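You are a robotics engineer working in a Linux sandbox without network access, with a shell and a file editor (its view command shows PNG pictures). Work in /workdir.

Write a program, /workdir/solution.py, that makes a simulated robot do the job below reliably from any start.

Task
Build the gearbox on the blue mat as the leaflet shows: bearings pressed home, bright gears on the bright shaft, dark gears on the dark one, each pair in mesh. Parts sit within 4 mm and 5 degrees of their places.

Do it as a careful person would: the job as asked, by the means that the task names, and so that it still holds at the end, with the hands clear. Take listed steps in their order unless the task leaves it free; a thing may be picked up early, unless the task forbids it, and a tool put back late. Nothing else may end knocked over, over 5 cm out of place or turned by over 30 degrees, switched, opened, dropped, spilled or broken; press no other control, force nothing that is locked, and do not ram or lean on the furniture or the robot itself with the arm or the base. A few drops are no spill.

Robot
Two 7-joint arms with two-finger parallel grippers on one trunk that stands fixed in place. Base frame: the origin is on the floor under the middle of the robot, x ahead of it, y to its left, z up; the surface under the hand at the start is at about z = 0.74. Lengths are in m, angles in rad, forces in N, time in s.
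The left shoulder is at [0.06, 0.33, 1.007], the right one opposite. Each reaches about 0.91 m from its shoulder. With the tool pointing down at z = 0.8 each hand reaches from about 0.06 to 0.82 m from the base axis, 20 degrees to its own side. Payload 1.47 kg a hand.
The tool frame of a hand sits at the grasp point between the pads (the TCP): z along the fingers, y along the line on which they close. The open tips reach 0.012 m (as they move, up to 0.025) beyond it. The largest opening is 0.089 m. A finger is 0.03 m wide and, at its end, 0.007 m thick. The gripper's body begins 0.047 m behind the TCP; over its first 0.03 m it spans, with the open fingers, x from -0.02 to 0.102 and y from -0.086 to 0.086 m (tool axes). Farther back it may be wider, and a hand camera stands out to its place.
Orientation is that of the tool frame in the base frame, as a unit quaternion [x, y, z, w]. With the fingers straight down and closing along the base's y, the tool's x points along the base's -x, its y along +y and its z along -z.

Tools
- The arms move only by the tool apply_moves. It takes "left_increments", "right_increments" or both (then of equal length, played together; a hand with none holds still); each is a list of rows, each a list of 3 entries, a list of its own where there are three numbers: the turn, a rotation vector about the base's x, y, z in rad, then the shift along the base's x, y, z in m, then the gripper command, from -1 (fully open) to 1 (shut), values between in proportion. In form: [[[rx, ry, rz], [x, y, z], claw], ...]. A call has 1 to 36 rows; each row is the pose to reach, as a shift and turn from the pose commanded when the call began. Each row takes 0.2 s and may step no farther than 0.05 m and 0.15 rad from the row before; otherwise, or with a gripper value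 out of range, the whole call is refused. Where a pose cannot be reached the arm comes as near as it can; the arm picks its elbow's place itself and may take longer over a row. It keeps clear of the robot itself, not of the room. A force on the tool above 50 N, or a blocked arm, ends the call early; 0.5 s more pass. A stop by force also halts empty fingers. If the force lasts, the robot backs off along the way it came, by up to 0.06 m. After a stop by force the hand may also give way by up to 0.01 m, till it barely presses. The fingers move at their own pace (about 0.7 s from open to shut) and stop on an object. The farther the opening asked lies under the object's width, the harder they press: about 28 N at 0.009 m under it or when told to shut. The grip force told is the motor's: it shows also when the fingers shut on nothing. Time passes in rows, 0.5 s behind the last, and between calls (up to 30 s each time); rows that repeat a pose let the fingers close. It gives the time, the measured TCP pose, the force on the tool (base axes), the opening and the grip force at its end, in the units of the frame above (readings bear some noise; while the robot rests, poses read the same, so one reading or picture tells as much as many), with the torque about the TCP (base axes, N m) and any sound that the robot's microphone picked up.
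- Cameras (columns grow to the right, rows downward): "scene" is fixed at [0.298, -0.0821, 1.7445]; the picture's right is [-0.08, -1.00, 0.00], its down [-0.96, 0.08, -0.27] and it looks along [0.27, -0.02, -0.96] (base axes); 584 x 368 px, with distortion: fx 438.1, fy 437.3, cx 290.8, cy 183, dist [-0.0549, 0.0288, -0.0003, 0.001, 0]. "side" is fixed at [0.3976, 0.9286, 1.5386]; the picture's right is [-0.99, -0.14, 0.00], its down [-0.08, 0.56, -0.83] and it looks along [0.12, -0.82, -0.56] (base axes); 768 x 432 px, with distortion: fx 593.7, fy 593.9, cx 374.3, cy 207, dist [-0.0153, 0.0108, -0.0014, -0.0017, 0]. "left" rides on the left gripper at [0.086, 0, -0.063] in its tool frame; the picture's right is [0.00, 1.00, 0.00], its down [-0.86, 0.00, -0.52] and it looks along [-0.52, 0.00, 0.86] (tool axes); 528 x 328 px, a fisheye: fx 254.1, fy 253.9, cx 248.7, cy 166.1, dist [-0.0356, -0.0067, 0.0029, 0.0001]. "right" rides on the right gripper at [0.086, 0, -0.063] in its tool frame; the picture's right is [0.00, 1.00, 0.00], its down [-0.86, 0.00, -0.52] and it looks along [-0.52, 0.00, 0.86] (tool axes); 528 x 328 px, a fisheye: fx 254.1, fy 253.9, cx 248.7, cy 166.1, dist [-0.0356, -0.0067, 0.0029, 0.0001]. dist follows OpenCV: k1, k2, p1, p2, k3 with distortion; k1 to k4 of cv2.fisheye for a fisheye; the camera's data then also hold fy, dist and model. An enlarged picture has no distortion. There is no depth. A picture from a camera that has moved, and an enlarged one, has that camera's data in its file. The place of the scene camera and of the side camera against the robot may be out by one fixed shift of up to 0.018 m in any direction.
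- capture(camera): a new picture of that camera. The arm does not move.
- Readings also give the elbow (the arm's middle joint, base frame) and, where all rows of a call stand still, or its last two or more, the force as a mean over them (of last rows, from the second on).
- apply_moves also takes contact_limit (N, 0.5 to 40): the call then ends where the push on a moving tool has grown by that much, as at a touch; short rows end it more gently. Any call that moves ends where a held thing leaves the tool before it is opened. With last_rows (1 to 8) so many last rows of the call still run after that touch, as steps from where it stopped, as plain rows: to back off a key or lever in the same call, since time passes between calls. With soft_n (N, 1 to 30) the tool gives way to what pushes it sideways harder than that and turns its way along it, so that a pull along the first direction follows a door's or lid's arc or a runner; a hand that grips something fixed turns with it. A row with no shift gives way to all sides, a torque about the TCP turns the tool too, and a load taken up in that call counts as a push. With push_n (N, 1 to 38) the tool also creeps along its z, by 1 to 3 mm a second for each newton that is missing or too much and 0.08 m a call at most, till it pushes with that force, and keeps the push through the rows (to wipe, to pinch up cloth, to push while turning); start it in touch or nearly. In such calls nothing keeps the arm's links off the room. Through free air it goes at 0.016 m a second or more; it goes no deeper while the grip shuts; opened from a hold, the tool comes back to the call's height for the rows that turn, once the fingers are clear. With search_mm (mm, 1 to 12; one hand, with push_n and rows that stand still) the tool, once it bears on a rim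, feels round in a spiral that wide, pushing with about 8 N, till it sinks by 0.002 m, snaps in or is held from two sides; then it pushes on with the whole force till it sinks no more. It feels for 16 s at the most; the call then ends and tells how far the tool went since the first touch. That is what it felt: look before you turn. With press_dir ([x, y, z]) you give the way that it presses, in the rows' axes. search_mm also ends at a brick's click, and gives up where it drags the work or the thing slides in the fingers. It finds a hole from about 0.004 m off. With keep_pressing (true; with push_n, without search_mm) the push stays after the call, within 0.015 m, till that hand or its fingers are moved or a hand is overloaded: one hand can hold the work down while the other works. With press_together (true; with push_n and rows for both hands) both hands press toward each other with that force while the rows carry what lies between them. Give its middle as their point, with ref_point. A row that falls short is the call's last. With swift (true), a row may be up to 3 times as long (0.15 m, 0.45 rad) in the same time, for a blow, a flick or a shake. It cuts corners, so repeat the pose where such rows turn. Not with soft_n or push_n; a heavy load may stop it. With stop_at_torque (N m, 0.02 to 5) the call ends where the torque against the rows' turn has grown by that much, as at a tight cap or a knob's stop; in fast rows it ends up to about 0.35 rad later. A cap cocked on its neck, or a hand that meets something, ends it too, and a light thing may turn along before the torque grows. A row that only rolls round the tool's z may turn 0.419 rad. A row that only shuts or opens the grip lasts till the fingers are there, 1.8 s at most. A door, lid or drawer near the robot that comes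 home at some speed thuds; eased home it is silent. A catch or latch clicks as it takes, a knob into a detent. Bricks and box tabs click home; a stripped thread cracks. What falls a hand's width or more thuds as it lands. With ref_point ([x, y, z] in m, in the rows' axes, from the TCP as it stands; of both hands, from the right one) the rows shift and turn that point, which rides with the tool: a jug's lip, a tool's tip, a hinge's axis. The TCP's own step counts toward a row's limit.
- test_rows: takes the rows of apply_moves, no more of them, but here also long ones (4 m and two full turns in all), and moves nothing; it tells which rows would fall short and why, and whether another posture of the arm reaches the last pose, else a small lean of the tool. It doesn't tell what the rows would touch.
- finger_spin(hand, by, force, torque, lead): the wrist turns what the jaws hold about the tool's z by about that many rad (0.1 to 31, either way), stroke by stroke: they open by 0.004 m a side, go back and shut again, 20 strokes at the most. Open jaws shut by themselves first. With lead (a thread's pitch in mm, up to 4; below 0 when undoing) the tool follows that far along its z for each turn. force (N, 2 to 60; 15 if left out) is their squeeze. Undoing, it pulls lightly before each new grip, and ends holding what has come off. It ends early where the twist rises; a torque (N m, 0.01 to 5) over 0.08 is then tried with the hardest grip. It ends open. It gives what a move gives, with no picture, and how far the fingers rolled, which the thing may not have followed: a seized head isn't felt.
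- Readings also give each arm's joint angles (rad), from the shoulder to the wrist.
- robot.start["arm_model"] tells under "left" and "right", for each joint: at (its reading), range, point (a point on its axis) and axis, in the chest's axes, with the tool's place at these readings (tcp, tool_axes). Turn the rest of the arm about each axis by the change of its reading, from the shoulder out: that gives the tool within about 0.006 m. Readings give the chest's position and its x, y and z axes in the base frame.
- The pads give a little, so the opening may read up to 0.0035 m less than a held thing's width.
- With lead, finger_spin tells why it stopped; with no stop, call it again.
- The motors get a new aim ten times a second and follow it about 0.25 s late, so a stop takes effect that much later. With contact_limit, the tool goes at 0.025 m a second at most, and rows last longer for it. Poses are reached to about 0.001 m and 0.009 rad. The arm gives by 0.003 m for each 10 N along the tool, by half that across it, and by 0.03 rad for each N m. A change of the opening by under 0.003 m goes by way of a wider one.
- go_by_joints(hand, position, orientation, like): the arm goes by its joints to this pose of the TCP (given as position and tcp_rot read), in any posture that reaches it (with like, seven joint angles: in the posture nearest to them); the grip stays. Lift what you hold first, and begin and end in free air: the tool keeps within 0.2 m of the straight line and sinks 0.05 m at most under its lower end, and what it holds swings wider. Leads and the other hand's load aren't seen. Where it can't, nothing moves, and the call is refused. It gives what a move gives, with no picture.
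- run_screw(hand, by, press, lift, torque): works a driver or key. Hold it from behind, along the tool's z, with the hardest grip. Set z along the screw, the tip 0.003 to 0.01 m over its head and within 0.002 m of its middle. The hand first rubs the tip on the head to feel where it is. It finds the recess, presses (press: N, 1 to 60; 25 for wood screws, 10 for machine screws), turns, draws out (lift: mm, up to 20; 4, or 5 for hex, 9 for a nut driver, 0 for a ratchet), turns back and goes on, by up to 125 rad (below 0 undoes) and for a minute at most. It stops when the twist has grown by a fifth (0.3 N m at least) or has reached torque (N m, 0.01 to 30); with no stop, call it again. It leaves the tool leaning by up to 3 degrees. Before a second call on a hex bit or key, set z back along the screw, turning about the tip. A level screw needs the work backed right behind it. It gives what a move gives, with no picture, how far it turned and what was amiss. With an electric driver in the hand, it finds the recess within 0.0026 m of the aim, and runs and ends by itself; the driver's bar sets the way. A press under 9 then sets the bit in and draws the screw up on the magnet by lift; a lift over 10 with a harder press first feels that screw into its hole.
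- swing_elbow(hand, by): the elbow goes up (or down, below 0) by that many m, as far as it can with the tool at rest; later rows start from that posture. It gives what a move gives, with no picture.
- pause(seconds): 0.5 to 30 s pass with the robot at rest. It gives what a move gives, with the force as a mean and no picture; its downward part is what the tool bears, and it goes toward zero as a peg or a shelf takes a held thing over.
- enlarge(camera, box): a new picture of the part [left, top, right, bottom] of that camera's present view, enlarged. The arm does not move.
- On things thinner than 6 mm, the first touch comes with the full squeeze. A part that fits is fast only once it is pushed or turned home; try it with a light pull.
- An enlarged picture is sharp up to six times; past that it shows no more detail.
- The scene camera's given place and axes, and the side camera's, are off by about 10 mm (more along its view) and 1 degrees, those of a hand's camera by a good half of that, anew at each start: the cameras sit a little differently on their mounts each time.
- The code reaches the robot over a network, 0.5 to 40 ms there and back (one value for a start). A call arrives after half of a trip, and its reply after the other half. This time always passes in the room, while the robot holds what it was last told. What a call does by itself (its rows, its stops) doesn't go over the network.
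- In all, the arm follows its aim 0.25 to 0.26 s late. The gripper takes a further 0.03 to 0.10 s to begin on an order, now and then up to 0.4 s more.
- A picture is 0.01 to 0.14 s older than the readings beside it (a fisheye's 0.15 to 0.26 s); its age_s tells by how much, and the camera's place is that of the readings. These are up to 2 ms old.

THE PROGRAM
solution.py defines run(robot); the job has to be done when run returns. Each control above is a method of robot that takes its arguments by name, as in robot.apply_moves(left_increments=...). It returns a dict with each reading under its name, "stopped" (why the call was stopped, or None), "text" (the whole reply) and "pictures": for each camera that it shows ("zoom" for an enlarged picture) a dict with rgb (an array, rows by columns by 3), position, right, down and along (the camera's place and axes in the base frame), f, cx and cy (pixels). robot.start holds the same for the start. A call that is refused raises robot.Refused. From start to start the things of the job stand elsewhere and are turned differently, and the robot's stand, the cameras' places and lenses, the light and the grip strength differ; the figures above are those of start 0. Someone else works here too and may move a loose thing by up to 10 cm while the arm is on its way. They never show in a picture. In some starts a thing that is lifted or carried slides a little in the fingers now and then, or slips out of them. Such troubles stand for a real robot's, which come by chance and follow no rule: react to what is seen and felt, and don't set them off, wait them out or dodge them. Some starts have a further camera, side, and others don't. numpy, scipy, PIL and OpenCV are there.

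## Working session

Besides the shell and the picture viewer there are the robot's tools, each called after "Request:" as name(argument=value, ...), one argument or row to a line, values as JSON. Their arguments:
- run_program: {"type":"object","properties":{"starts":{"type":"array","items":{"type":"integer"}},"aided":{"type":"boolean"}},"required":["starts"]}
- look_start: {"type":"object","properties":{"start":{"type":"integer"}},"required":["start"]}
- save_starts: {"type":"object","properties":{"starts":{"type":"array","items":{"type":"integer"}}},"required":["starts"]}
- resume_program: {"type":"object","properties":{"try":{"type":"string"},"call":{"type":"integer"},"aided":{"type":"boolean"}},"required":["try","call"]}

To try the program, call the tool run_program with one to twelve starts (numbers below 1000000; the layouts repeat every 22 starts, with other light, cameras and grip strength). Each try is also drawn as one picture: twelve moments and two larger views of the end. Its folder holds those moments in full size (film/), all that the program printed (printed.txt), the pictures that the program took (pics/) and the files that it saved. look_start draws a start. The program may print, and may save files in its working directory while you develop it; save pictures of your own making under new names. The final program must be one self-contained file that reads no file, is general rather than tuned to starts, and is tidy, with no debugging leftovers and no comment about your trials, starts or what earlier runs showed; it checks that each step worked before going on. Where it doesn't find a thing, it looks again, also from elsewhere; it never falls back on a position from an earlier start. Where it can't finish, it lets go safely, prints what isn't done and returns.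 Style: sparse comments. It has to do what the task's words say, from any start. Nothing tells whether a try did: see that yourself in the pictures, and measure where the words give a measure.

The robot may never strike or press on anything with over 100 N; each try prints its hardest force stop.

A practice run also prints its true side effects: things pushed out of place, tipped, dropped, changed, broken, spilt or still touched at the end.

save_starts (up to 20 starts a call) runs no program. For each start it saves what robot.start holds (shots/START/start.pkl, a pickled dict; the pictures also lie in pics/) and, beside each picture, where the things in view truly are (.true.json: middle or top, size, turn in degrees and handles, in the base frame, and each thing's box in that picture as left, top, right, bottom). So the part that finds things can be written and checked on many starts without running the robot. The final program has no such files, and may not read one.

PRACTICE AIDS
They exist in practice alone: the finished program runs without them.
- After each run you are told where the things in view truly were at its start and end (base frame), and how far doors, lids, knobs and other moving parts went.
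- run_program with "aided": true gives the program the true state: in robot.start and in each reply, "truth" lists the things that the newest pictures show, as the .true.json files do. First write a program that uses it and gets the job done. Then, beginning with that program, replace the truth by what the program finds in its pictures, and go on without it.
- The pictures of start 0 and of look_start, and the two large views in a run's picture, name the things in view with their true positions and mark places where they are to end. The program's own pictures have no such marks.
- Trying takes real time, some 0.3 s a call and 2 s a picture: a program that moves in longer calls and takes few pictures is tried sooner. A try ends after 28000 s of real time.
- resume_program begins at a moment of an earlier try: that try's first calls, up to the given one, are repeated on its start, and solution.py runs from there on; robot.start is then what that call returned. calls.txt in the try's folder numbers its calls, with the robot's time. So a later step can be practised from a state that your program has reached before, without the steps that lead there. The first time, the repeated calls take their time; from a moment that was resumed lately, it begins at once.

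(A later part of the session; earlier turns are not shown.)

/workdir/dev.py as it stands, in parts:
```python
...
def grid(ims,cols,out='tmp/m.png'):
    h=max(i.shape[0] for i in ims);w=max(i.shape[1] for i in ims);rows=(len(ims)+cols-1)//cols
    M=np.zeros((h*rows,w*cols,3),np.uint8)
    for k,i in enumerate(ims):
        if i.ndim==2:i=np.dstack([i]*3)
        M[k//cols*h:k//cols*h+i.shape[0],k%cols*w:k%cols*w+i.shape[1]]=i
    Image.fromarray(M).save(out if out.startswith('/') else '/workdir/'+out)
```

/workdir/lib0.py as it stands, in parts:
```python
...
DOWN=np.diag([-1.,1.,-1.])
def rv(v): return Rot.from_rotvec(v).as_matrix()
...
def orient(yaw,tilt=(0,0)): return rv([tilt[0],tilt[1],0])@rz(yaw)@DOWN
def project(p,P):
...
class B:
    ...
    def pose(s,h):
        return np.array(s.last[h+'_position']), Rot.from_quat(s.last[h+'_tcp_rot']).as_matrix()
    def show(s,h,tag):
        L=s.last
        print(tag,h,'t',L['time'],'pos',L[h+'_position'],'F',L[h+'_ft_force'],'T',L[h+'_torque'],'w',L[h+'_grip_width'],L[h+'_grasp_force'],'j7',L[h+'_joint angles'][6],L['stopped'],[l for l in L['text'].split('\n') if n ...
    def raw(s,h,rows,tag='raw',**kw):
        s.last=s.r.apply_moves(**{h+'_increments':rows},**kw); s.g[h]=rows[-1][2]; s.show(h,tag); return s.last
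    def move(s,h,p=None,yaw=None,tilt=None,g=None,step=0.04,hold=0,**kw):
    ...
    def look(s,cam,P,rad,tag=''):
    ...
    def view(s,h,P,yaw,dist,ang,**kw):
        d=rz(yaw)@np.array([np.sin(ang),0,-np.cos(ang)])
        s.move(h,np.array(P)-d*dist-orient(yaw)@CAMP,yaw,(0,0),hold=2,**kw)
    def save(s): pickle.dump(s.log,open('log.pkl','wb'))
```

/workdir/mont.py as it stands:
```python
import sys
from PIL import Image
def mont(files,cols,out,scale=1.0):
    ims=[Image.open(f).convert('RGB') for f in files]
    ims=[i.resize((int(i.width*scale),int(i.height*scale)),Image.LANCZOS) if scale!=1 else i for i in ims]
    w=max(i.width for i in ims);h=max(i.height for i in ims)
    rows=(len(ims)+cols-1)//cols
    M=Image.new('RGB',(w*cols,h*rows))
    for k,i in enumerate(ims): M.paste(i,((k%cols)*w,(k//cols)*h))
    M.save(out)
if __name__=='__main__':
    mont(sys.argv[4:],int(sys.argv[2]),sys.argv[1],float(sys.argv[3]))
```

```bash
cd /workdir
cat > lib1.py <<'EOF'
import cv2, builtins
from scipy.optimize import least_squares
from scipy import ndimage as ndi
_f=open('log.txt','w')
def print(*a,**k): builtins.print(*a,file=_f,flush=True,**k)
HE=np.array([0.0022,-0.0008,0.00134,-0.0064,0.0038,-0.0039])
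def fix(p,he=HE,dc=(-0.3,-0.5)):
    q=dict(p); A=np.array([p['right'],p['down'],p['along']])
    q['position']=p['position']+A.T@he[:3]
    q['right'],q['down'],q['along']=Rot.from_rotvec(he[3:6]).as_matrix().T@A
    q['cx']=p['cx']+dc[0];q['cy']=p['cy']+dc[1]
    return q
ang=np.linspace(0,2*np.pi,40,endpoint=False); U=np.stack([np.cos(ang),np.sin(ang),0*ang],1)
def edges(p,gray,c,r,search,pol):
    a=project(p,c+r*U); b=project(p,c+(r+0.0005)*U); 
    t=np.roll(a,-1,0)-np.roll(a,1,0); n=np.stack([t[:,1],-t[:,0]],1); n/=np.linalg.norm(n,axis=1)[:,None]; n*=np.sign((n*(b-a)).sum(1))[:,None]
    s=np.arange(-search,search+0.01,0.25)
    xy=a[:,None]+s[None,:,None]*n[:,None]
    v=ndi.map_coordinates(gray,[xy[...,1],xy[...,0]],order=3,prefilter=False)
    g=ndi.gaussian_filter1d(v,3,axis=1,order=1,mode='nearest')*4
    g=g*pol if pol else abs(g)
    k=g.argmax(1); ok=(k>0)&(k<len(s)-1)&(g.max(1)>2)&(a.min(1)>8)&(a.max(1)<520)
    k=np.clip(k,1,len(s)-2); i=np.arange(len(a)); d=0.5*(g[i,k-1]-g[i,k+1])/(g[i,k-1]-2*g[i,k]+g[i,k+1]-1e-9)
    return a+(s[k]+0.25*d)[:,None]*n,n,ok
def fitc(p,c,r,chan,pol=-1):
    p=fix(p); g=p['rgb'].astype(float)@np.array(chan); x=np.r_[c[:2],r]
    for search in (20,8,4):
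        q,n,ok=edges(p,g,np.r_[x[:2],c[2]],x[2],search,pol)
        x=least_squares(lambda x:((project(p,np.r_[x[:2],c[2]]+x[2]*U[ok])-q[ok])*n[ok]).sum(1),x,loss='cauchy',x_scale=1e-3).x
    print('fit',np.round(x*1000,2),ok.sum()); return x
def redblob(p,z):
    p=fix(p); g=p['rgb'].astype(float)@np.array([1,-.5,-.5]); m=(g>30)&(p['rgb'][...,0]>1.6*p['rgb'][...,1].astype(float))
    v,u=np.nonzero(m); d=p['along']+(u.mean()-p['cx'])/p['f']*p['right']+(v.mean()-p['cy'])/p['f']*p['down']
    return p['position']+d*(z-p['position'][2])/d[2]
def G(w): return float(np.clip(1-2*w/0.0888,-1,1))
A_=np.array([0.60364,-0.12958]);B_=np.array([0.60376,-0.16932]);DR=np.array([0.65378,-0.14448]);SP=np.array([0.63127,-0.2084]);D1=np.array([0.56249,-0.10559]);D2=np.array([0.65914,-0.22989])
def exact(b,h,p,yaw,g=None):
    b.move(h,p,yaw,(0,0),g=g); b.move(h,p,yaw,(0,0))
def dz(b,d,step=0.01,h='right',**kw):
    n=max(1,math.ceil(abs(d)/step-1e-6))
    return b.raw(h,[[[0,0,0],[0,0,d*(i+1)/n],b.g[h]] for i in range(n)],'dz %.4f'%d,**kw)
def grip(b,g,h='right'): return b.raw(h,[[[0,0,0],[0,0,0],g]],'grip')
def stay(b,h='right',n=3,**kw): return b.raw(h,[[[0,0,0],[0,0,0],b.g[h]]]*n,'stay %s'%kw,**kw)
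def inhand(b,tag,dzz=0.02,rad=0.03,h='right'):
    p,R=b.pose(h); return b.look(h,p+R[:,2]*dzz,rad,tag)
EOF
cat > e3.py <<'EOF'
def run(robot):
    b=B(robot); h='right'
    b.move('left',[0.30,0.45,1.05])
    b.move(h,[0.42,-0.37,0.80],1.57)
    for w in (0,0.015,0.03,0.045,0.06,0.075,0.0888):
        b.move(h,[0.40,-0.37,0.772],1.57,g=G(w),hold=2)
        dz(b,-0.03,0.003,contact_limit=3); stay(b)
    P=np.array([0.51,-0.41,0.748])
    b.move(h,[0.45,-0.37,0.87])
    b.view(h,P,4.2,0.17,0.3)
    p=b.look(h,P,0.04,'bearing'); P=redblob(p,0.748); p=b.look(h,P,0.022,'bearing'); x=fitc(p,P,0.012,[1,-.5,-.5])
    b.move(h,[x[0],x[1],0.80],4.2,g=G(0.038)); exact(b,h,[x[0],x[1],0.7685],4.2)
    grip(b,1); stay(b); inhand(b,'held')
    b.move(h,[x[0],x[1],0.86]); inhand(b,'held')
    b.move(h,[*B_,0.86],4.71); exact(b,h,[*B_,0.812],4.71); inhand(b,'above')
    dz(b,-0.02,0.002,contact_limit=4); stay(b); inhand(b,'touch')
    for i in range(5): dz(b,-0.001); 
    inhand(b,'pushed')
    grip(b,G(0.034)); dz(b,0.03); inhand(b,'released',0.05)
    grip(b,G(0.012)); dz(b,-0.035,0.003,contact_limit=4); stay(b)
    for i in range(10):
        dz(b,-0.0015)
        if b.last[h+'_ft_force'][2]>38: break
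    dz(b,0.03); inhand(b,'pressed',0.05)
    # dark shaft
    b.move(h,[0.65,-0.25,0.92]); S=np.array([0.722,-0.361,0.837])
    b.view(h,S,3.14,0.15,0.3); b.look(h,S,0.03,'shaft')
    b.move(h,[*S[:2],0.90],3.14+1.57,g=G(0.024)); exact(b,h,[*S[:2],0.832],4.71); grip(b,1); stay(b); inhand(b,'shaft',0.05,0.06)
    dz(b,0.09); inhand(b,'shaft',0.05,0.06); b.look('side',b.pose(h)[0]-[0,0,0.04],0.06,'side')
    b.move(h,[*B_,0.92],4.71); exact(b,h,[*B_,0.872],4.71); inhand(b,'above',0.08,0.03)
    dz(b,-0.04,0.002,contact_limit=4); stay(b); inhand(b,'touch',0.07,0.03)
    for i in range(10):
        dz(b,-0.0015)
        if b.last[h+'_ft_force'][2]>20: break
    grip(b,G(0.024)); dz(b,0.05); inhand(b,'released',0.08,0.06)
    b.save()
EOF
cat lib0.py lib1.py e3.py > solution.py
```

```text
(no output)
```

Request:
run_program(
  starts=[0],
  aided=true,
)

```text
start 0: the program ran to its end; ended at 106 s after 98 calls; force stops 0; side effects: none; picture: runs/006_start0/film.png
truly, at the start (base frame, m): long bright shaft middle [0.724, -0.315, 0.796], turned -92.0 degrees; dark shaft middle [0.722, -0.361, 0.791], turned -92.0 degrees; short yellow-plated spindle middle [0.824, -0.385, 0.771], turned -159.0 degrees; shift drum middle [0.421, -0.263, 0.782], turned 140.0 degrees; bronze thrust collar middle [0.656, -0.006, 0.744], turned 32.0 degrees; bronze thrust collar middle [0.435, -0.187, 0.744], turned -73.0 degrees; hollow dowel middle [0.505, -0.277, 0.75], turned 101.0 degrees; bright red-ringed gear middle [0.511, -0.155, 0.746], turned 157.0 degrees; dark red-ringed gear middle [0.576, 0.212, 0.746], turned 47.0 degrees; bright yellow-ringed gear middle [0.444, 0.063, 0.746], turned 79.0 degrees; dark yellow-ringed gear middle [0.765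, 0.156, 0.746], turned 63.0 degrees; bright green-ringed gear middle [0.552, 0.11, 0.746], turned 88.0 degrees; dark green-ringed gear middle [0.722, 0.039, 0.746], turned -107.0 degrees; bright blue-ringed gear middle [0.483, 0.196, 0.746], turned 162.0 degrees; dark blue-ringed gear middle [0.571, 0.016, 0.746], turned -3.0 degrees; white-ringed kick pinion middle [0.356, -0.061, 0.746], turned 1.0 degrees
truly, at the end (base frame, m): long bright shaft middle [0.724, -0.315, 0.796], turned -92.0 degrees; dark shaft middle [0.604, -0.178, 0.818], turned -92.0 degrees; short yellow-plated spindle middle [0.824, -0.385, 0.771], turned -159.0 degrees; shift drum middle [0.421, -0.263, 0.782], turned 140.0 degrees; bronze thrust collar middle [0.656, -0.006, 0.744], turned 32.0 degrees; bronze thrust collar middle [0.435, -0.187, 0.744], turned -73.0 degrees; hollow dowel middle [0.505, -0.277, 0.75], turned 101.0 degrees; bright red-ringed gear middle [0.511, -0.155, 0.746], turned 157.0 degrees; dark red-ringed gear middle [0.576, 0.212, 0.746], turned 47.0 degrees; bright yellow-ringed gear middle [0.444, 0.063, 0.746], turned 79.0 degrees; dark yellow-ringed gear middle [0.765, 0.156, 0.746], turned 63.0 degrees; bright green-ringed gear middle [0.552, 0.11, 0.746], turned 88.0 degrees; dark green-ringed gear middle [0.722, 0.039, 0.746], turned -107.0 degrees; bright blue-ringed gear middle [0.483, 0.196, 0.746], turned 162.0 degrees; dark blue-ringed gear middle [0.571, 0.016, 0.746], turned -3.0 degrees; white-ringed kick pinion middle [0.356, -0.061, 0.746], turned 1.0 degrees
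```

```bash
cd /workdir; D=$(ls -d runs/* | tail -1); sed -e 's/ right t / t /; s/T \[[^]]*\] //; s/j7 [-0-9.]* //; s/None \[\]//; s/^move err.*\] t /mv t /' $D/log.txt | grep -v ^snap
```

```text
move err [-0.2  0.5 -0.4] [-0.002 -0.002  0.   ] left t 2.4 pos [0.2998, 0.4505, 1.0496] F [0.6, -0.4, 0.8] w 0.0888 0.0 
mv t 5.5 pos [0.4199, -0.3692, 0.8004] F [-0.2, 0.3, -0.4] w 0.0887 0.0 
mv t 6.7 pos [0.4003, -0.3708, 0.7722] F [0.2, 0.2, 0.8] w 0.0 22.4 
dz -0.0300 t 8.1 pos [0.4003, -0.3704, 0.7644] F [-0.7, 1.8, 0.3] w 0.0 22.1 stopped in row 5 (right hand): the force on the tool changed by as much as was asked; the commanded pose now lies on the row's line, as far along as the tool got ["stopped in row 5 (right hand): the force on the tool changed by as much as was asked; the commanded pose now lies on the row's line, as far along as the tool got"]
stay {} t 9.2 pos [0.4002, -0.3704, 0.7644] F [1.1, -0.2, 0.5] w 0.0 22.0 
mv t 10.4 pos [0.4004, -0.3706, 0.7716] F [0.4, -0.1, 0.1] w 0.0152 0.2 
dz -0.0300 t 11.7 pos [0.4006, -0.3705, 0.7653] F [0.5, 0.1, 1.2] w 0.0152 0.1 stopped in row 4 (right hand): the force on the tool changed by as much as was asked; the commanded pose now lies on the row's line, as far along as the tool got ["stopped in row 4 (right hand): the force on the tool changed by as much as was asked; the commanded pose now lies on the row's line, as far along as the tool got"]
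stay {} t 12.8 pos [0.3998, -0.3703, 0.7652] F [0.1, 0.7, -0.5] w 0.0152 0.1 
mv t 14.0 pos [0.4001, -0.3694, 0.7717] F [0.0, -0.1, 0.1] w 0.0299 0.0 
dz -0.0300 t 15.3 pos [0.4002, -0.37, 0.7652] F [0.4, 0.6, -0.3] w 0.0299 0.1 stopped in row 4 (right hand): the force on the tool changed by as much as was asked; the commanded pose now lies on the row's line, as far along as the tool got ["stopped in row 4 (right hand): the force on the tool changed by as much as was asked; the commanded pose now lies on the row's line, as far along as the tool got"]
stay {} t 16.5 pos [0.4, -0.37, 0.7651] F [0.2, 0.2, 0.5] w 0.0299 0.0 
mv t 17.6 pos [0.4, -0.3701, 0.7719] F [0.4, -0.1, -0.7] w 0.0449 0.1 
dz -0.0300 t 19.0 pos [0.4, -0.3701, 0.7636] F [0.6, 1.0, 0.4] w 0.0449 0.1 stopped in row 4 (right hand): the force on the tool changed by as much as was asked; the commanded pose now lies on the row's line, as far along as the tool got ["stopped in row 4 (right hand): the force on the tool changed by as much as was asked; the commanded pose now lies on the row's line, as far along as the tool got"]
stay {} t 20.2 pos [0.4, -0.3702, 0.7636] F [-0.3, 0.3, -0.3] w 0.0449 0.0 
mv t 21.3 pos [0.4003, -0.3692, 0.7714] F [0.3, 1.0, 0.9] w 0.0598 0.1 
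dz -0.0300 t 22.9 pos [0.4006, -0.3699, 0.7612] F [0.5, 1.4, 1.4] w 0.0598 0.7 stopped in row 5 (right hand): the force on the tool changed by as much as was asked; the commanded pose now lies on the row's line, as far along as the tool got ["stopped in row 5 (right hand): the force on the tool changed by as much as was asked; the commanded pose now lies on the row's line, as far along as the tool got"]
stay {} t 24.0 pos [0.4006, -0.3699, 0.7612] F [-0.3, -0.2, 0.1] w 0.0598 0.1 
mv t 25.2 pos [0.3994, -0.3695, 0.7718] F [-0.4, 0.2, -0.7] w 0.0752 0.1 
dz -0.0300 t 27.0 pos [0.4, -0.3696, 0.7573] F [0.8, 0.6, 1.4] w 0.0751 0.6 stopped in row 7 (right hand): the force on the tool changed by as much as was asked; the commanded pose now lies on the row's line, as far along as the tool got ["stopped in row 7 (right hand): the force on the tool changed by as much as was asked; the commanded pose now lies on the row's line, as far along as the tool got"]
stay {} t 28.2 pos [0.3999, -0.3696, 0.7573] F [0.7, 0.1, -0.5] w 0.0751 1.0 
mv t 29.3 pos [0.3998, -0.3703, 0.7715] F [0.0, 0.3, 0.3] w 0.0889 0.1 
dz -0.0300 t 31.6 pos [0.3997, -0.3701, 0.7523] F [0.7, 0.6, 0.6] w 0.0889 0.4 stopped in row 9 (right hand): the force on the tool changed by as much as was asked; the commanded pose now lies on the row's line, as far along as the tool got ["stopped in row 9 (right hand): the force on the tool changed by as much as was asked; the commanded pose now lies on the row's line, as far along as the tool got"]
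stay {} t 32.7 pos [0.3997, -0.3701, 0.7524] F [0.0, -0.6, 0.6] w 0.0889 0.3 
mv t 34.0 pos [0.4496, -0.3698, 0.8697] F [-0.7, -0.9, -0.5] w 0.0889 0.0 
mv t 39.2 pos [0.4929, -0.4417, 0.8471] F [0.2, -0.1, 0.4] w 0.0889 0.1 
fit [ 522.92 -428.46   11.84] 40
mv t 40.3 pos [0.5066, -0.435, 0.8267] F [0.2, -0.1, -0.6] w 0.0387 0.1 stopped in row 2 (right hand): the arm was blocked; the commanded pose is now the measured one ['the right forearm leant on something, up to 27 N', 'stops so far: 1', 'stopped in row 2 (right hand): the arm was blocked; the commanded pose is now the measured one']
mv t 41.9 pos [0.5094, -0.4202, 0.8228] F [0.4, 0.5, -0.2] w 0.0387 0.1 stopped in row 2 (right hand): the arm was blocked (forearm on something outside); the commanded pose is now the measured one ['the right forearm leant on something, up to 46 N', 'hardest press of base, trunk or arm so far: 36 N', 'stops so far: 2', 'stopped in row 2 (right hand): the arm was blocked (forearm on something outside); the commanded pose is now the measured one']
mv t 43.6 pos [0.5145, -0.4099, 0.8158] F [0.5, -0.8, -0.3] w 0.0387 0.0 stopped in row 2 (right hand): the arm was blocked (forearm on something outside); the commanded pose is now the measured one ['the right forearm leant on something, up to 59 N', 'hardest press of base, trunk or arm so far: 58 N', 'stops so far: 3', 'stopped in row 2 (right hand): the arm was blocked (forearm on something outside); the commanded pose is now the measured one']
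grip t 44.7 pos [0.5145, -0.4103, 0.8158] F [0.3, 0.5, -0.7] w 0.0 21.2 None ['hardest press of base, trunk or arm so far: 58 N', 'stops so far: 3']
stay {} t 45.9 pos [0.5145, -0.4103, 0.8158] F [-0.1, -0.5, 0.6] w 0.0 20.7 None ['hardest press of base, trunk or arm so far: 58 N', 'stops so far: 3']
mv t 46.8 pos [0.5224, -0.427, 0.8598] F [0.0, -0.2, -0.4] w 0.0 20.9 None ['hardest press of base, trunk or arm so far: 58 N', 'stops so far: 3']
mv t 49.0 pos [0.6039, -0.1694, 0.8605] F [1.0, 0.5, 0.0] w 0.0 20.6 None ['hardest press of base, trunk or arm so far: 58 N', 'stops so far: 3']
mv t 49.9 pos [0.604, -0.1697, 0.8119] F [-0.1, -0.2, 0.7] w 0.0 20.7 None ['hardest press of base, trunk or arm so far: 58 N', 'stops so far: 3']
mv t 50.6 pos [0.604, -0.17, 0.8121] F [-0.4, 0.2, 0.3] w 0.0 21.5 None ['hardest press of base, trunk or arm so far: 58 N', 'stops so far: 3']
dz -0.0200 t 52.6 pos [0.6037, -0.17, 0.8024] F [0.7, 0.6, 0.7] w 0.0 21.1 stopped in row 7 (right hand): the force on the tool changed by as much as was asked; the commanded pose now lies on the row's line, as far along as the tool got ['hardest press of base, trunk or arm so far: 58 N', 'stops so far: 3', "stopped in row 7 (right hand): the force on the tool changed by as much as was asked; the commanded pose now lies on the row's line, as far along as the tool got"]
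stay {} t 53.7 pos [0.6038, -0.17, 0.8024] F [0.2, -0.7, 0.3] w 0.0 20.8 None ['hardest press of base, trunk or arm so far: 58 N', 'stops so far: 3']
dz -0.0010 t 54.5 pos [0.6039, -0.17, 0.8024] F [-2.0, -0.3, 0.7] w 0.0 20.4 None ['hardest press of base, trunk or arm so far: 58 N', 'stops so far: 3']
dz -0.0010 t 55.2 pos [0.6039, -0.17, 0.8023] F [-1.7, -0.6, 4.3] w 0.0 21.3 None ['hardest press of base, trunk or arm so far: 58 N', 'stops so far: 3']
dz -0.0010 t 55.9 pos [0.6039, -0.17, 0.8023] F [-1.4, -1.0, 5.5] w 0.0 20.8 None ['hardest press of base, trunk or arm so far: 58 N', 'stops so far: 3']
dz -0.0010 t 56.7 pos [0.6039, -0.17, 0.8023] F [-3.3, -1.7, 7.5] w 0.0 21.0 None ['hardest press of base, trunk or arm so far: 58 N', 'stops so far: 3']
dz -0.0010 t 57.4 pos [0.6039, -0.17, 0.8023] F [-4.0, -1.9, 10.8] w 0.0 20.9 None ['hardest press of base, trunk or arm so far: 58 N', 'stops so far: 3']
grip t 58.8 pos [0.6035, -0.17, 0.8027] F [-0.2, -0.3, 1.5] w 0.034 0.0 None ['hardest press of base, trunk or arm so far: 58 N', 'stops so far: 3']
dz 0.0300 t 59.9 pos [0.6043, -0.17, 0.8277] F [-0.3, -0.2, -0.7] w 0.034 0.1 None ['hardest press of base, trunk or arm so far: 58 N', 'stops so far: 3']
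grip t 60.9 pos [0.6042, -0.1697, 0.8281] F [0.3, 0.0, 0.4] w 0.0121 0.2 None ['hardest press of base, trunk or arm so far: 58 N', 'stops so far: 3']
dz -0.0350 t 63.5 pos [0.6037, -0.1693, 0.8031] F [-0.4, 0.2, 0.8] w 0.0121 0.0 stopped in row 10 (right hand): the force on the tool changed by as much as was asked; the commanded pose now lies on the row's line, as far along as the tool got ['hardest press of base, trunk or arm so far: 58 N', 'stops so far: 3', "stopped in row 10 (right hand): the force on the tool changed by as much as was asked; the commanded pose now lies on the row's line, as far along as the tool got"]
stay {} t 64.6 pos [0.6038, -0.1693, 0.8032] F [-0.2, 0.4, 0.4] w 0.0121 0.1 None ['hardest press of base, trunk or arm so far: 58 N', 'stops so far: 3']
dz -0.0015 t 65.3 pos [0.6038, -0.1693, 0.8031] F [-0.1, -0.6, 2.8] w 0.0121 0.5 None ['hardest press of base, trunk or arm so far: 58 N', 'stops so far: 3']
dz -0.0015 t 66.1 pos [0.604, -0.1693, 0.8031] F [-1.6, -1.7, 5.8] w 0.0124 0.7 None ['hardest press of base, trunk or arm so far: 58 N', 'stops so far: 3']
dz -0.0015 t 66.8 pos [0.6041, -0.1693, 0.8031] F [-3.0, -1.8, 7.1] w 0.0124 1.5 None ['hardest press of base, trunk or arm so far: 58 N', 'stops so far: 3']
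dz -0.0015 t 67.5 pos [0.6042, -0.1693, 0.8031] F [-4.0, -1.4, 10.5] w 0.0131 2.1 None ['hardest press of base, trunk or arm so far: 58 N', 'stops so far: 3']
dz -0.0015 t 68.3 pos [0.6045, -0.1694, 0.8033] F [-5.8, -3.3, 13.3] w 0.0131 2.1 None ['hardest press of base, trunk or arm so far: 58 N', 'stops so far: 3']
dz -0.0015 t 69.0 pos [0.6047, -0.1694, 0.8033] F [-8.0, -3.6, 17.3] w 0.0131 3.3 None ['hardest press of base, trunk or arm so far: 58 N', 'stops so far: 3']
dz -0.0015 t 69.7 pos [0.6047, -0.1694, 0.8033] F [-8.7, -4.9, 19.6] w 0.0131 3.7 None ['hardest press of base, trunk or arm so far: 58 N', 'stops so far: 3']
dz -0.0015 t 70.5 pos [0.6047, -0.1694, 0.8033] F [-8.6, -5.6, 21.9] w 0.0132 3.0 None ['hardest press of base, trunk or arm so far: 58 N', 'stops so far: 3']
dz -0.0015 t 71.2 pos [0.6048, -0.1694, 0.8033] F [-8.7, -4.3, 24.7] w 0.0132 3.8 None ['hardest press of base, trunk or arm so far: 58 N', 'stops so far: 3']
dz -0.0015 t 71.9 pos [0.6049, -0.1694, 0.8033] F [-9.9, -3.9, 26.8] w 0.0132 4.2 None ['hardest press of base, trunk or arm so far: 58 N', 'stops so far: 3']
dz 0.0300 t 73.1 pos [0.6043, -0.171, 0.8081] F [0.0, 0.0, 0.8] w 0.0118 0.0 stopped in row 3 (right hand): the held thing left the tool; the commanded pose is now the measured one ['hardest press of base, trunk or arm so far: 58 N', 'stops so far: 3', 'stopped in row 3 (right hand): the held thing left the tool; the commanded pose is now the measured one']
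mv t 74.5 pos [0.6486, -0.2501, 0.918] F [-0.2, -0.4, 0.8] w 0.0118 0.0 None ['hardest press of base, trunk or arm so far: 58 N', 'stops so far: 3']
mv t 78.0 pos [0.681, -0.3605, 0.9185] F [0.3, 0.0, 0.1] w 0.0118 0.1 None ['hardest press of base, trunk or arm so far: 58 N', 'stops so far: 3']
mv t 81.2 pos [0.7225, -0.3607, 0.9002] F [0.0, 0.3, 0.4] w 0.0238 0.1 None ['hardest press of base, trunk or arm so far: 58 N', 'stops so far: 3']
mv t 82.2 pos [0.7215, -0.3544, 0.8347] F [0.0, 0.2, -0.2] w 0.0238 0.1 None ['the right forearm leant on something, up to 36 N', 'hardest press of base, trunk or arm so far: 58 N', 'stops so far: 3']
mv t 83.9 pos [0.7229, -0.3528, 0.8328] F [-0.1, -1.2, -0.2] w 0.0238 0.0 stopped in row 1 (right hand): the arm was blocked (forearm on something outside); the commanded pose is now the measured one ['the right forearm leant on something, up to 55 N', 'hardest press of base, trunk or arm so far: 58 N', 'stops so far: 4', 'stopped in row 1 (right hand): the arm was blocked (forearm on something outside); the commanded pose is now the measured one']
grip t 84.8 pos [0.7228, -0.3528, 0.8332] F [-0.4, 0.6, 0.7] w 0.0128 27.5 None ['hardest press of base, trunk or arm so far: 58 N', 'stops so far: 4']
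stay {} t 86.0 pos [0.7228, -0.3528, 0.8332] F [-0.7, 0.7, 1.0] w 0.0128 27.5 None ['hardest press of base, trunk or arm so far: 58 N', 'stops so far: 4']
dz 0.0900 t 88.3 pos [0.7228, -0.3529, 0.9227] F [-0.2, 0.1, -1.0] w 0.0128 28.1 None ['hardest press of base, trunk or arm so far: 58 N', 'stops so far: 4']
mv t 90.2 pos [0.604, -0.1683, 0.92] F [-1.2, 0.4, -0.8] w 0.0128 27.7 None ['hardest press of base, trunk or arm so far: 58 N', 'stops so far: 4']
mv t 91.2 pos [0.6041, -0.1698, 0.8726] F [0.7, -0.5, 0.2] w 0.0128 27.8 None ['hardest press of base, trunk or arm so far: 58 N', 'stops so far: 4']
mv t 91.9 pos [0.6037, -0.1702, 0.8716] F [0.8, -0.7, -1.3] w 0.0128 28.1 None ['hardest press of base, trunk or arm so far: 58 N', 'stops so far: 4']
dz -0.0400 t 94.2 pos [0.6038, -0.1695, 0.8596] F [0.3, -0.2, -0.3] w 0.0128 28.0 stopped in row 9 (right hand): the force on the tool changed by as much as was asked; the commanded pose now lies on the row's line, as far along as the tool got ['hardest press of base, trunk or arm so far: 58 N', 'stops so far: 4', "stopped in row 9 (right hand): the force on the tool changed by as much as was asked; the commanded pose now lies on the row's line, as far along as the tool got"]
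stay {} t 95.3 pos [0.6038, -0.1695, 0.8596] F [-0.2, -0.6, 0.6] w 0.0128 27.7 None ['hardest press of base, trunk or arm so far: 58 N', 'stops so far: 4']
dz -0.0015 t 96.1 pos [0.6039, -0.1694, 0.8596] F [-0.6, -0.3, 2.0] w 0.0128 27.5 None ['hardest press of base, trunk or arm so far: 58 N', 'stops so far: 4']
dz -0.0015 t 96.8 pos [0.6036, -0.1693, 0.8596] F [-0.4, -0.2, 4.9] w 0.0128 28.1 None ['hardest press of base, trunk or arm so far: 58 N', 'stops so far: 4']
dz -0.0015 t 97.6 pos [0.604, -0.1692, 0.8596] F [-1.3, -0.4, 7.2] w 0.0128 28.1 None ['hardest press of base, trunk or arm so far: 58 N', 'stops so far: 4']
dz -0.0015 t 98.3 pos [0.6042, -0.1687, 0.8599] F [-3.0, -0.8, 9.2] w 0.0128 28.3 None ['hardest press of base, trunk or arm so far: 58 N', 'stops so far: 4']
dz -0.0015 t 99.0 pos [0.6041, -0.1689, 0.8599] F [-2.9, -0.2, 11.8] w 0.0128 27.8 None ['hardest press of base, trunk or arm so far: 58 N', 'stops so far: 4']
dz -0.0015 t 99.8 pos [0.6042, -0.1687, 0.8598] F [-3.2, -1.2, 15.7] w 0.0128 28.6 None ['hardest press of base, trunk or arm so far: 58 N', 'stops so far: 4']
dz -0.0015 t 100.5 pos [0.6045, -0.1686, 0.8598] F [-3.1, -1.3, 16.6] w 0.0128 28.1 None ['hardest press of base, trunk or arm so far: 58 N', 'stops so far: 4']
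dz -0.0015 t 101.2 pos [0.6049, -0.168, 0.8592] F [-4.3, -0.5, 18.0] w 0.0128 28.1 None ['hardest press of base, trunk or arm so far: 58 N', 'stops so far: 4']
dz -0.0015 t 102.0 pos [0.6046, -0.1676, 0.858] F [-3.9, 0.7, 18.5] w 0.0128 28.0 None ['hardest press of base, trunk or arm so far: 58 N', 'stops so far: 4']
dz -0.0015 t 102.7 pos [0.6051, -0.1667, 0.8566] F [-5.4, 0.2, 19.2] w 0.0128 27.7 None ['hardest press of base, trunk or arm so far: 58 N', 'stops so far: 4']
grip t 104.5 pos [0.6047, -0.167, 0.8566] F [-0.7, -0.7, 0.1] w 0.0241 0.1 None ['hardest press of base, trunk or arm so far: 58 N', 'stops so far: 4']
dz 0.0500 t 106.0 pos [0.6035, -0.1694, 0.8943] F [0.0, 0.6, 0.2] w 0.0241 0.1 None ['hardest press of base, trunk or arm so far: 58 N', 'stops so far: 4']
```

```bash
cd /workdir; head -c 600 runs/006_start0/calls.txt; ls runs/006_start0/film; cd runs/006_start0/film; python3 ../../../mont.py ../../../tmp/m.png 2 1 04* 09*
```

```text
1 2.4 s apply_moves
2 5.5 s apply_moves
3 6.7 s apply_moves
4 8.1 s apply_moves
5 9.2 s apply_moves
6 10.4 s apply_moves
7 11.7 s apply_moves
8 12.8 s apply_moves
9 14.0 s apply_moves
10 15.3 s apply_moves
11 16.5 s apply_moves
12 17.6 s apply_moves
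13 19.0 s apply_moves
14 20.2 s apply_moves
15 21.3 s apply_moves
16 22.9 s apply_moves
17 24.0 s apply_moves
18 25.2 s apply_moves
19 27.0 s apply_moves
20 28.2 s apply_moves
21 29.3 s apply_moves
22 31.6 s apply_moves
23 32.7 s apply_moves
24 34.0 s apply_moves
25 39.2 s apply_moves
26 39.2 s enlarge
27 39.2 s enlarge
28 40.3 s apply_moves
29 41.00_0s.png
01_12s.png
02_23s.png
03_28s.png
04_39s.png
05_50s.png
06_61s.png
07_71s.png
08_84s.png
09_90s.png
10_100s.png
11_106s.png
```

View /workdir/tmp/m.png

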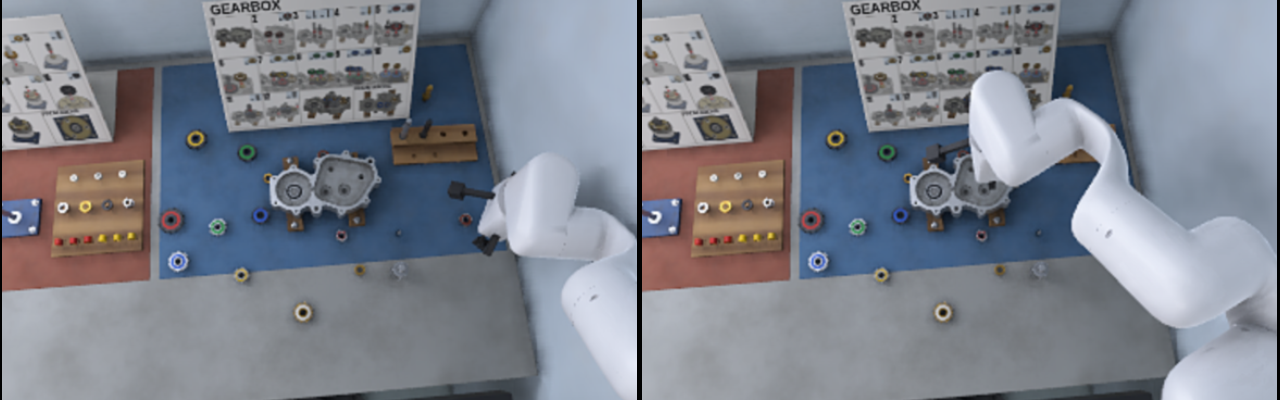

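```bash
cd /workdir
cat > kin0.py <<'EOF'
class Kin:
    def __init__(s,m,chest):
        s.at=np.array(m['at']);s.ax=np.array(m['axis']);s.pt=np.array(m['point'])+chest;s.tcp=np.array(m['tcp'])+chest;s.R=np.array(m['tool_axes']).T;s.rng=np.array(m['range'])
    def fk(s,q):
        R=np.eye(3);t=np.zeros(3);P=[];A=[]
        for a,p,d in zip(s.ax,s.pt,np.array(q)-s.at):
            P.append(R@p+t);A.append(R@a); Q=rv(a/np.linalg.norm(a)*d); t=R@(p-Q@p)+t; R=R@Q
        return R@s.tcp+t,R@s.R,np.array(P),np.array(A)
    def psi(s,q):
        p,R,P,A=s.fk(q); d=P[6]-P[5]; e=p-P[0]
        return (math.atan2(d[1],d[0])-math.atan2(e[1],e[0])+np.pi)%(2*np.pi)-np.pi
    def ik(s,p,R,psi,q0):
        def f(q):
            a,B,P,A=s.fk(q); return np.r_[a-p,0.3*Rot.from_matrix(B@R.T).as_rotvec(),0.1*(s.psi(q)-psi),1e-4*(q-q0)]
        return least_squares(f,q0,bounds=s.rng.T).x
EOF
cat > e4.py <<'EOF'
def run(robot):
    b=B(robot); h='right'; K=Kin(robot.start['arm_model'][h],np.array(robot.start['chest position']))
    def rep(t):
        q=np.array(b.last[h+'_joint angles']); p,R,P,A=K.fk(q)
        print('REP',t,b.last['time'],b.last[h+'_position'],'yaw %.2f'%b.yaw[h],q,'psi %.2f'%K.psi(q),'fk',np.round((p-b.pose(h)[0])*1000,1),'el',np.round(P[3],3),b.last['stopped'])
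    def gj(p,yaw,psi,tilt=(0,0)):
        R=orient(yaw,tilt); q0=np.array(b.last[h+'_joint angles']); q0[6]=np.clip(q0[6]-(yaw-b.yaw[h]),-3,3); q=K.ik(np.array(p),R,psi,q0); print('REP want',np.round(q,2),psi)
        t=time.time()
        try:
            b.last=robot.go_by_joints(hand=h,position=list(p),orientation=list(Rot.from_matrix(R).as_quat()),like=list(q)); b.yaw[h]=yaw; b.tilt[h]=np.array(tilt,float); b.show(h,'gj'); rep('gj %.1f'%(time.time()-t))
        except robot.Refused as e: print('REP refused',e)
    def pics(t):
        p=b.pose(h)[0]+[-0.1,0,0.22]
        b.look('scene',p,0.25,t); b.log[-1]['q']=b.last[h+'_joint angles']; b.look('side',p,0.25,t); b.log[-1]['q']=b.last[h+'_joint angles']
    b.move('left',[0.20,0.55,1.05]); rep('start')
    for p,yaw in (([0.5,-0.15,0.9],0.2),([0.5,-0.15,0.9],2),([0.5,-0.15,0.9],4),([0.5,-0.15,0.9],5.8),([0.65,-0.1,0.9],3),([0.35,-0.1,0.9],3),([0.5,-0.25,0.9],3),([0.5,0.1,0.9],3),([0.5,-0.15,0.9],3)):
        b.move(h,p,yaw); rep('mv')
    pics('a')
    gj([0.5,-0.15,0.9],3,-0.6); pics('b')
    for d in (-0.05,0.05): dz(b,d); rep('dz')
    b.move(h,[0.55,-0.2,0.9],4); rep('mv')
    b.move(h,[0.55,-0.2,0.9],2); rep('mv')
    gj([0.6,-0.05,0.9],5,0.4); pics('c')
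    for d in (-0.05,0.05): dz(b,d); rep('dz')
    gj([0.4,-0.2,0.95],1,-0.9); pics('d')
    for d in (-0.1,0.1): dz(b,d); rep('dz')
    gj([0.72,-0.1,0.95],1,0,(0,-0.4)); pics('e')
    b.last=robot.swing_elbow(hand=h,by=-0.03); rep('swing')
    pickle.dump(robot.start['arm_model'],open('am.pkl','wb'))
    b.save()
EOF
cat lib0.py lib1.py kin0.py e4.py > solution.py
```

```text
(no output)
```

Request:
run_program(
  starts=[0],
  aided=true,
)

```text
start 0: the program ran to its end; ended at 62 s after 33 calls; force stops 0; side effects: none; picture: runs/007_start0/film.png
truly, at the start (base frame, m): long bright shaft middle [0.724, -0.315, 0.796], turned -92.0 degrees; dark shaft middle [0.722, -0.361, 0.791], turned -92.0 degrees; short yellow-plated spindle middle [0.824, -0.385, 0.771], turned -159.0 degrees; shift drum middle [0.421, -0.263, 0.782], turned 140.0 degrees; bronze thrust collar middle [0.656, -0.006, 0.744], turned 32.0 degrees; bronze thrust collar middle [0.435, -0.187, 0.744], turned -73.0 degrees; hollow dowel middle [0.505, -0.277, 0.75], turned 101.0 degrees; bright red-ringed gear middle [0.511, -0.155, 0.746], turned 157.0 degrees; dark red-ringed gear middle [0.576, 0.212, 0.746], turned 47.0 degrees; bright yellow-ringed gear middle [0.444, 0.063, 0.746], turned 79.0 degrees; dark yellow-ringed gear middle [0.765, 0.156, 0.746], turned 63.0 degrees; bright green-ringed gear middle [0.552, 0.11, 0.746], turned 88.0 degrees; dark green-ringed gear middle [0.722, 0.039, 0.746], turned -107.0 degrees; bright blue-ringed gear middle [0.483, 0.196, 0.746], turned 162.0 degrees; dark blue-ringed gear middle [0.571, 0.016, 0.746], turned -3.0 degrees; white-ringed kick pinion middle [0.356, -0.061, 0.746], turned 1.0 degrees
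truly, at the end (base frame, m): long bright shaft middle [0.724, -0.315, 0.796], turned -92.0 degrees; dark shaft middle [0.722, -0.361, 0.791], turned -92.0 degrees; short yellow-plated spindle middle [0.824, -0.385, 0.771], turned -159.0 degrees; shift drum middle [0.421, -0.263, 0.782], turned 140.0 degrees; bronze thrust collar middle [0.656, -0.006, 0.744], turned 32.0 degrees; hollow dowel middle [0.752, -0.324, 0.75], turned 87.0 degrees; bronze thrust collar middle [0.435, -0.187, 0.744], turned -73.0 degrees; hollow dowel middle [0.505, -0.277, 0.75], turned 101.0 degrees; bright red-ringed gear middle [0.511, -0.155, 0.746], turned 157.0 degrees; dark red-ringed gear middle [0.576, 0.212, 0.746], turned 47.0 degrees; bright yellow-ringed gear middle [0.444, 0.063, 0.746], turned 79.0 degrees; dark yellow-ringed gear middle [0.765, 0.156, 0.746], turned 63.0 degrees; bright green-ringed gear middle [0.552, 0.11, 0.746], turned 88.0 degrees; dark green-ringed gear middle [0.722, 0.039, 0.746], turned -107.0 degrees; bright blue-ringed gear middle [0.483, 0.196, 0.746], turned 162.0 degrees; dark blue-ringed gear middle [0.571, 0.016, 0.746], turned -3.0 degrees
```

```bash
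cd /workdir; D=$(ls -d runs/* | tail -1); echo $D; grep ^REP $D/log.txt | cut -c5- | tr -s ' '; grep ^gj $D/log.txt | cut -c1-300 | head -2
```

```text
runs/007_start0
start 3.0 [0.4843, -0.3737, 1.017] yaw 0.00 [-1.269 -0.365 1.021 2.07 0.323 1.283 2.768] psi -0.27 fk [0.2 0. 0.1] el [ 0.079 -0.241 1.29 ] None
mv 4.9 [0.5003, -0.1506, 0.9003] yaw 0.20 [-1.436 -0.559 1.676 2.089 0.635 1.084 2.868] psi -0.47 fk [-0.1 0.2 -0.2] el [ 0.09 -0.164 1.252] None
mv 8.2 [0.4997, -0.1494, 0.8997] yaw 2.00 [-1.642 -0.243 1.981 2.114 0.276 0.955 1.321] psi -0.20 fk [-0.3 0.7 -0.2] el [ 0.115 -0.243 1.286] None
mv 12.0 [0.5007, -0.15, 0.8997] yaw 4.00 [-1.866 -0.164 2.22 2.121 0.173 0.932 -0.595] psi -0.12 fk [-0. -0.8 -0.3] el [ 0.123 -0.267 1.291] None
mv 15.3 [0.4997, -0.1494, 0.9003] yaw 5.80 [-2.025 -0.124 2.396 2.133 0.105 0.915 -2.351] psi -0.08 fk [ 0.1 -0.6 0. ] el [ 0.125 -0.279 1.293] None
mv 20.3 [0.6498, -0.1, 0.9] yaw 3.00 [-2.147 -0.86 2.157 1.33 0.707 1.318 0.152] psi -0.37 fk [-0.2 -0. -0.1] el [ 0.228 -0.152 1.176] None
mv 23.1 [0.3492, -0.0985, 0.9006] yaw 3.00 [-0.511 -0.574 1.114 2.468 0.604 1.037 0.333] psi -0.48 fk [-0.1 -0.1 -0.2] el [-0.039 -0.221 1.265] None
mv 24.9 [0.5022, -0.2493, 0.8999] yaw 3.00 [-1.171 0.089 1.367 2.222 -0.106 0.908 0.401] psi 0.08 fk [-0.1 0.1 -0.3] el [ 0.122 -0.344 1.298] None
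mv 27.6 [0.4988, 0.0981, 0.898] yaw 3.00 [ 0.129 0.749 0.918 1.464 -0.618 1.232 1.265] psi 0.34 fk [0.4 0.2 0.7] el [ 0.276 -0.26 1.2 ] None
mv 29.6 [0.4999, -0.1497, 0.9009] yaw 3.00 [-0.796 0.271 1.243 2.121 -0.312 0.953 0.761] psi 0.23 fk [-0.2 -0.1 -0.3] el [ 0.162 -0.363 1.285] None
want [-1.42 -0.78 1.58 2.07 0.84 1.22 -0.07] -0.6
gj 0.8 31.8 [0.4999, -0.1502, 0.8999] yaw 3.00 [-1.424 -0.747 1.59 2.07 0.815 1.201 -0.051] psi -0.59 fk [-0.1 0. -0.3] el [ 0.083 -0.125 1.221] None
dz 33.4 [0.4999, -0.1504, 0.8498] yaw 3.00 [-1.489 -0.777 1.716 2.119 0.895 1.096 -0.089] psi -0.62 fk [-0.1 -0.5 -0. ] el [ 0.095 -0.116 1.21 ] None
dz 35.0 [0.5002, -0.1496, 0.9009] yaw 3.00 [-1.424 -0.731 1.595 2.068 0.803 1.192 -0.042] psi -0.57 fk [0.5 0.5 0.2] el [ 0.083 -0.128 1.224] None
mv 38.0 [0.55, -0.2008, 0.8994] yaw 4.00 [-1.751 -0.56 1.843 1.969 0.618 1.094 -1.033] psi -0.43 fk [ 0.3 -0.4 0. ] el [ 0.14 -0.174 1.248] None
mv 41.7 [0.5501, -0.1995, 0.9002] yaw 2.00 [-1.682 -0.918 1.602 1.923 0.953 1.339 0.763] psi -0.64 fk [ 0.3 -0.2 0.2] el [ 0.138 -0.104 1.184] None
want [-2.6 -0.53 3.05 1.52 0.07 1.1 -1.43] 0.4
gj 1.5 45.0 [0.5995, -0.05, 0.9003] yaw 5.00 [-2.489 -0.532 2.918 1.522 0.126 1.101 -1.457] psi -0.08 fk [ 0.3 -0.7 0.3] el [ 0.22 -0.222 1.233] None
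dz 46.7 [0.5997, -0.0503, 0.8496] yaw 5.00 [-2.365 -0.614 2.766 1.576 0.255 1. -1.532] psi -0.15 fk [-0. 0.7 0.1] el [ 0.222 -0.198 1.218] None
dz 48.2 [0.5996, -0.0499, 0.8996] yaw 5.00 [-2.257 -0.585 2.611 1.515 0.314 1.127 -1.566] psi -0.19 fk [ 0.2 -0.3 -0.5] el [ 0.207 -0.193 1.226] None
want [-2.67 0.32 3.05 2.41 -0.05 1.06 2.55] -0.9
gj 2.1 53.6 [0.3993, -0.2, 0.9493] yaw 1.00 [-2.517 0.353 2.901 2.436 -0.093 1.045 2.583] psi 0.08 fk [0.6 0.2 0.7] el [ 0.024 -0.372 1.299] None
dz 56.2 [0.4, -0.2, 0.8496] yaw 1.00 [-2.3 0.18 2.66 2.587 -0.124 0.717 2.597] psi 0.10 fk [ 0. 0.5 -0. ] el [ 0.074 -0.351 1.303] None
dz 58.8 [0.3997, -0.2003, 0.95] yaw 1.00 [-2.307 0.377 2.707 2.431 -0.176 1.059 2.653] psi 0.15 fk [ 0.2 -0. 0.1] el [ 0.034 -0.392 1.297] None
want [-2.7 -0.54 3.05 1.48 -0.14 0.75 2.6 ] 0
gj 0.8 60.7 [0.7196, -0.0991, 0.9503] yaw 1.00 [-2.32 -0.62 2.546 1.478 0.269 0.761 2.365] psi -0.18 fk [ 0.3 -0.7 -0.2] el [ 0.222 -0.2 1.22 ] None
swing 61.9 [0.7199, -0.0996, 0.9498] yaw 1.00 [-2.07 -0.799 2.135 1.447 0.686 0.871 2.145] psi -0.33 fk [ 0.3 -0.4 0.5] el [ 0.209 -0.15 1.191] None
gj right t 31.8 pos [0.4999, -0.1502, 0.8999] F [0.8, 0.3, 0.4] T [-0.01, 0.0, 0.0] w 0.0887 0.0 j7 -0.051 None []
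gj right t 45.0 pos [0.5995, -0.05, 0.9003] F [0.5, -0.1, 1.1] T [0.0, 0.01, 0.01] w 0.0887 0.0 j7 -1.457 None []
```

```bash
cd /workdir; cat > armfit.py <<'EOF'
from dev import *
import math
from scipy.spatial.transform import Rotation as Rot
from scipy.optimize import least_squares
def rv(v): return Rot.from_rotvec(v).as_matrix()
exec(open('kin0.py').read())
am=pickle.load(open('runs/007_start0/am.pkl','rb')); K=Kin(am['right'],np.array([0,0,1.007]))
L=pickle.load(open('runs/007_start0/log.pkl','rb'))
def spheres(q):
    p,R,P,A=K.fk(q)
    S,E,W,F=P[0],P[3],P[5],P[6]
    up,el,fo,wr,z=A[2],A[3],A[4],A[5],R[:,2]
    out=[(S,0.075),(S+A[1]*0.06,0.065),(S+up*0.1+A[1]*0.03,0.065),(S+up*0.19,0.06),(E-el*0.03,0.065),(E+el*0.045,0.06),
      (W-fo*0.27+el*0.02,0.055),(W-fo*0.2,0.05),(W-fo*0.14,0.05),(W-fo*0.09-wr*0.04,0.045),(W-fo*0.045-wr*0.06,0.045),(W-wr*0.06,0.05),(W,0.05),(F-z*0.0,0.052),(F+z*0.05,0.05),(F+z*0.1,0.05)]
    return out,P,A
ims=[]
for e in L[:10]:
    p=e['pic']; im=p['rgb'].copy(); sp,P,A=spheres(e['q'])
    for c,r in sp:
        u=project(p,c); d=(c-p['position'])@p['along']
        cv2.circle(im,tuple(int(x) for x in u),int(r*p['f']/d),(255,0,0),1)
    for i,col in ((1,(0,255,255)),(3,(0,255,0)),(5,(0,0,255))):
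        u=project(p,np.array([P[i],P[i]+0.1*A[i]])).astype(int); cv2.line(im,tuple(u[0]),tuple(u[1]),col,2)
    if e['cam']=='side': im=im[:,100:684]
    ims.append(im)
grid([ims[i] for i in (0,2,4,1,3,5)],3)
EOF
python3 armfit.py
```

```text
(no output)
```

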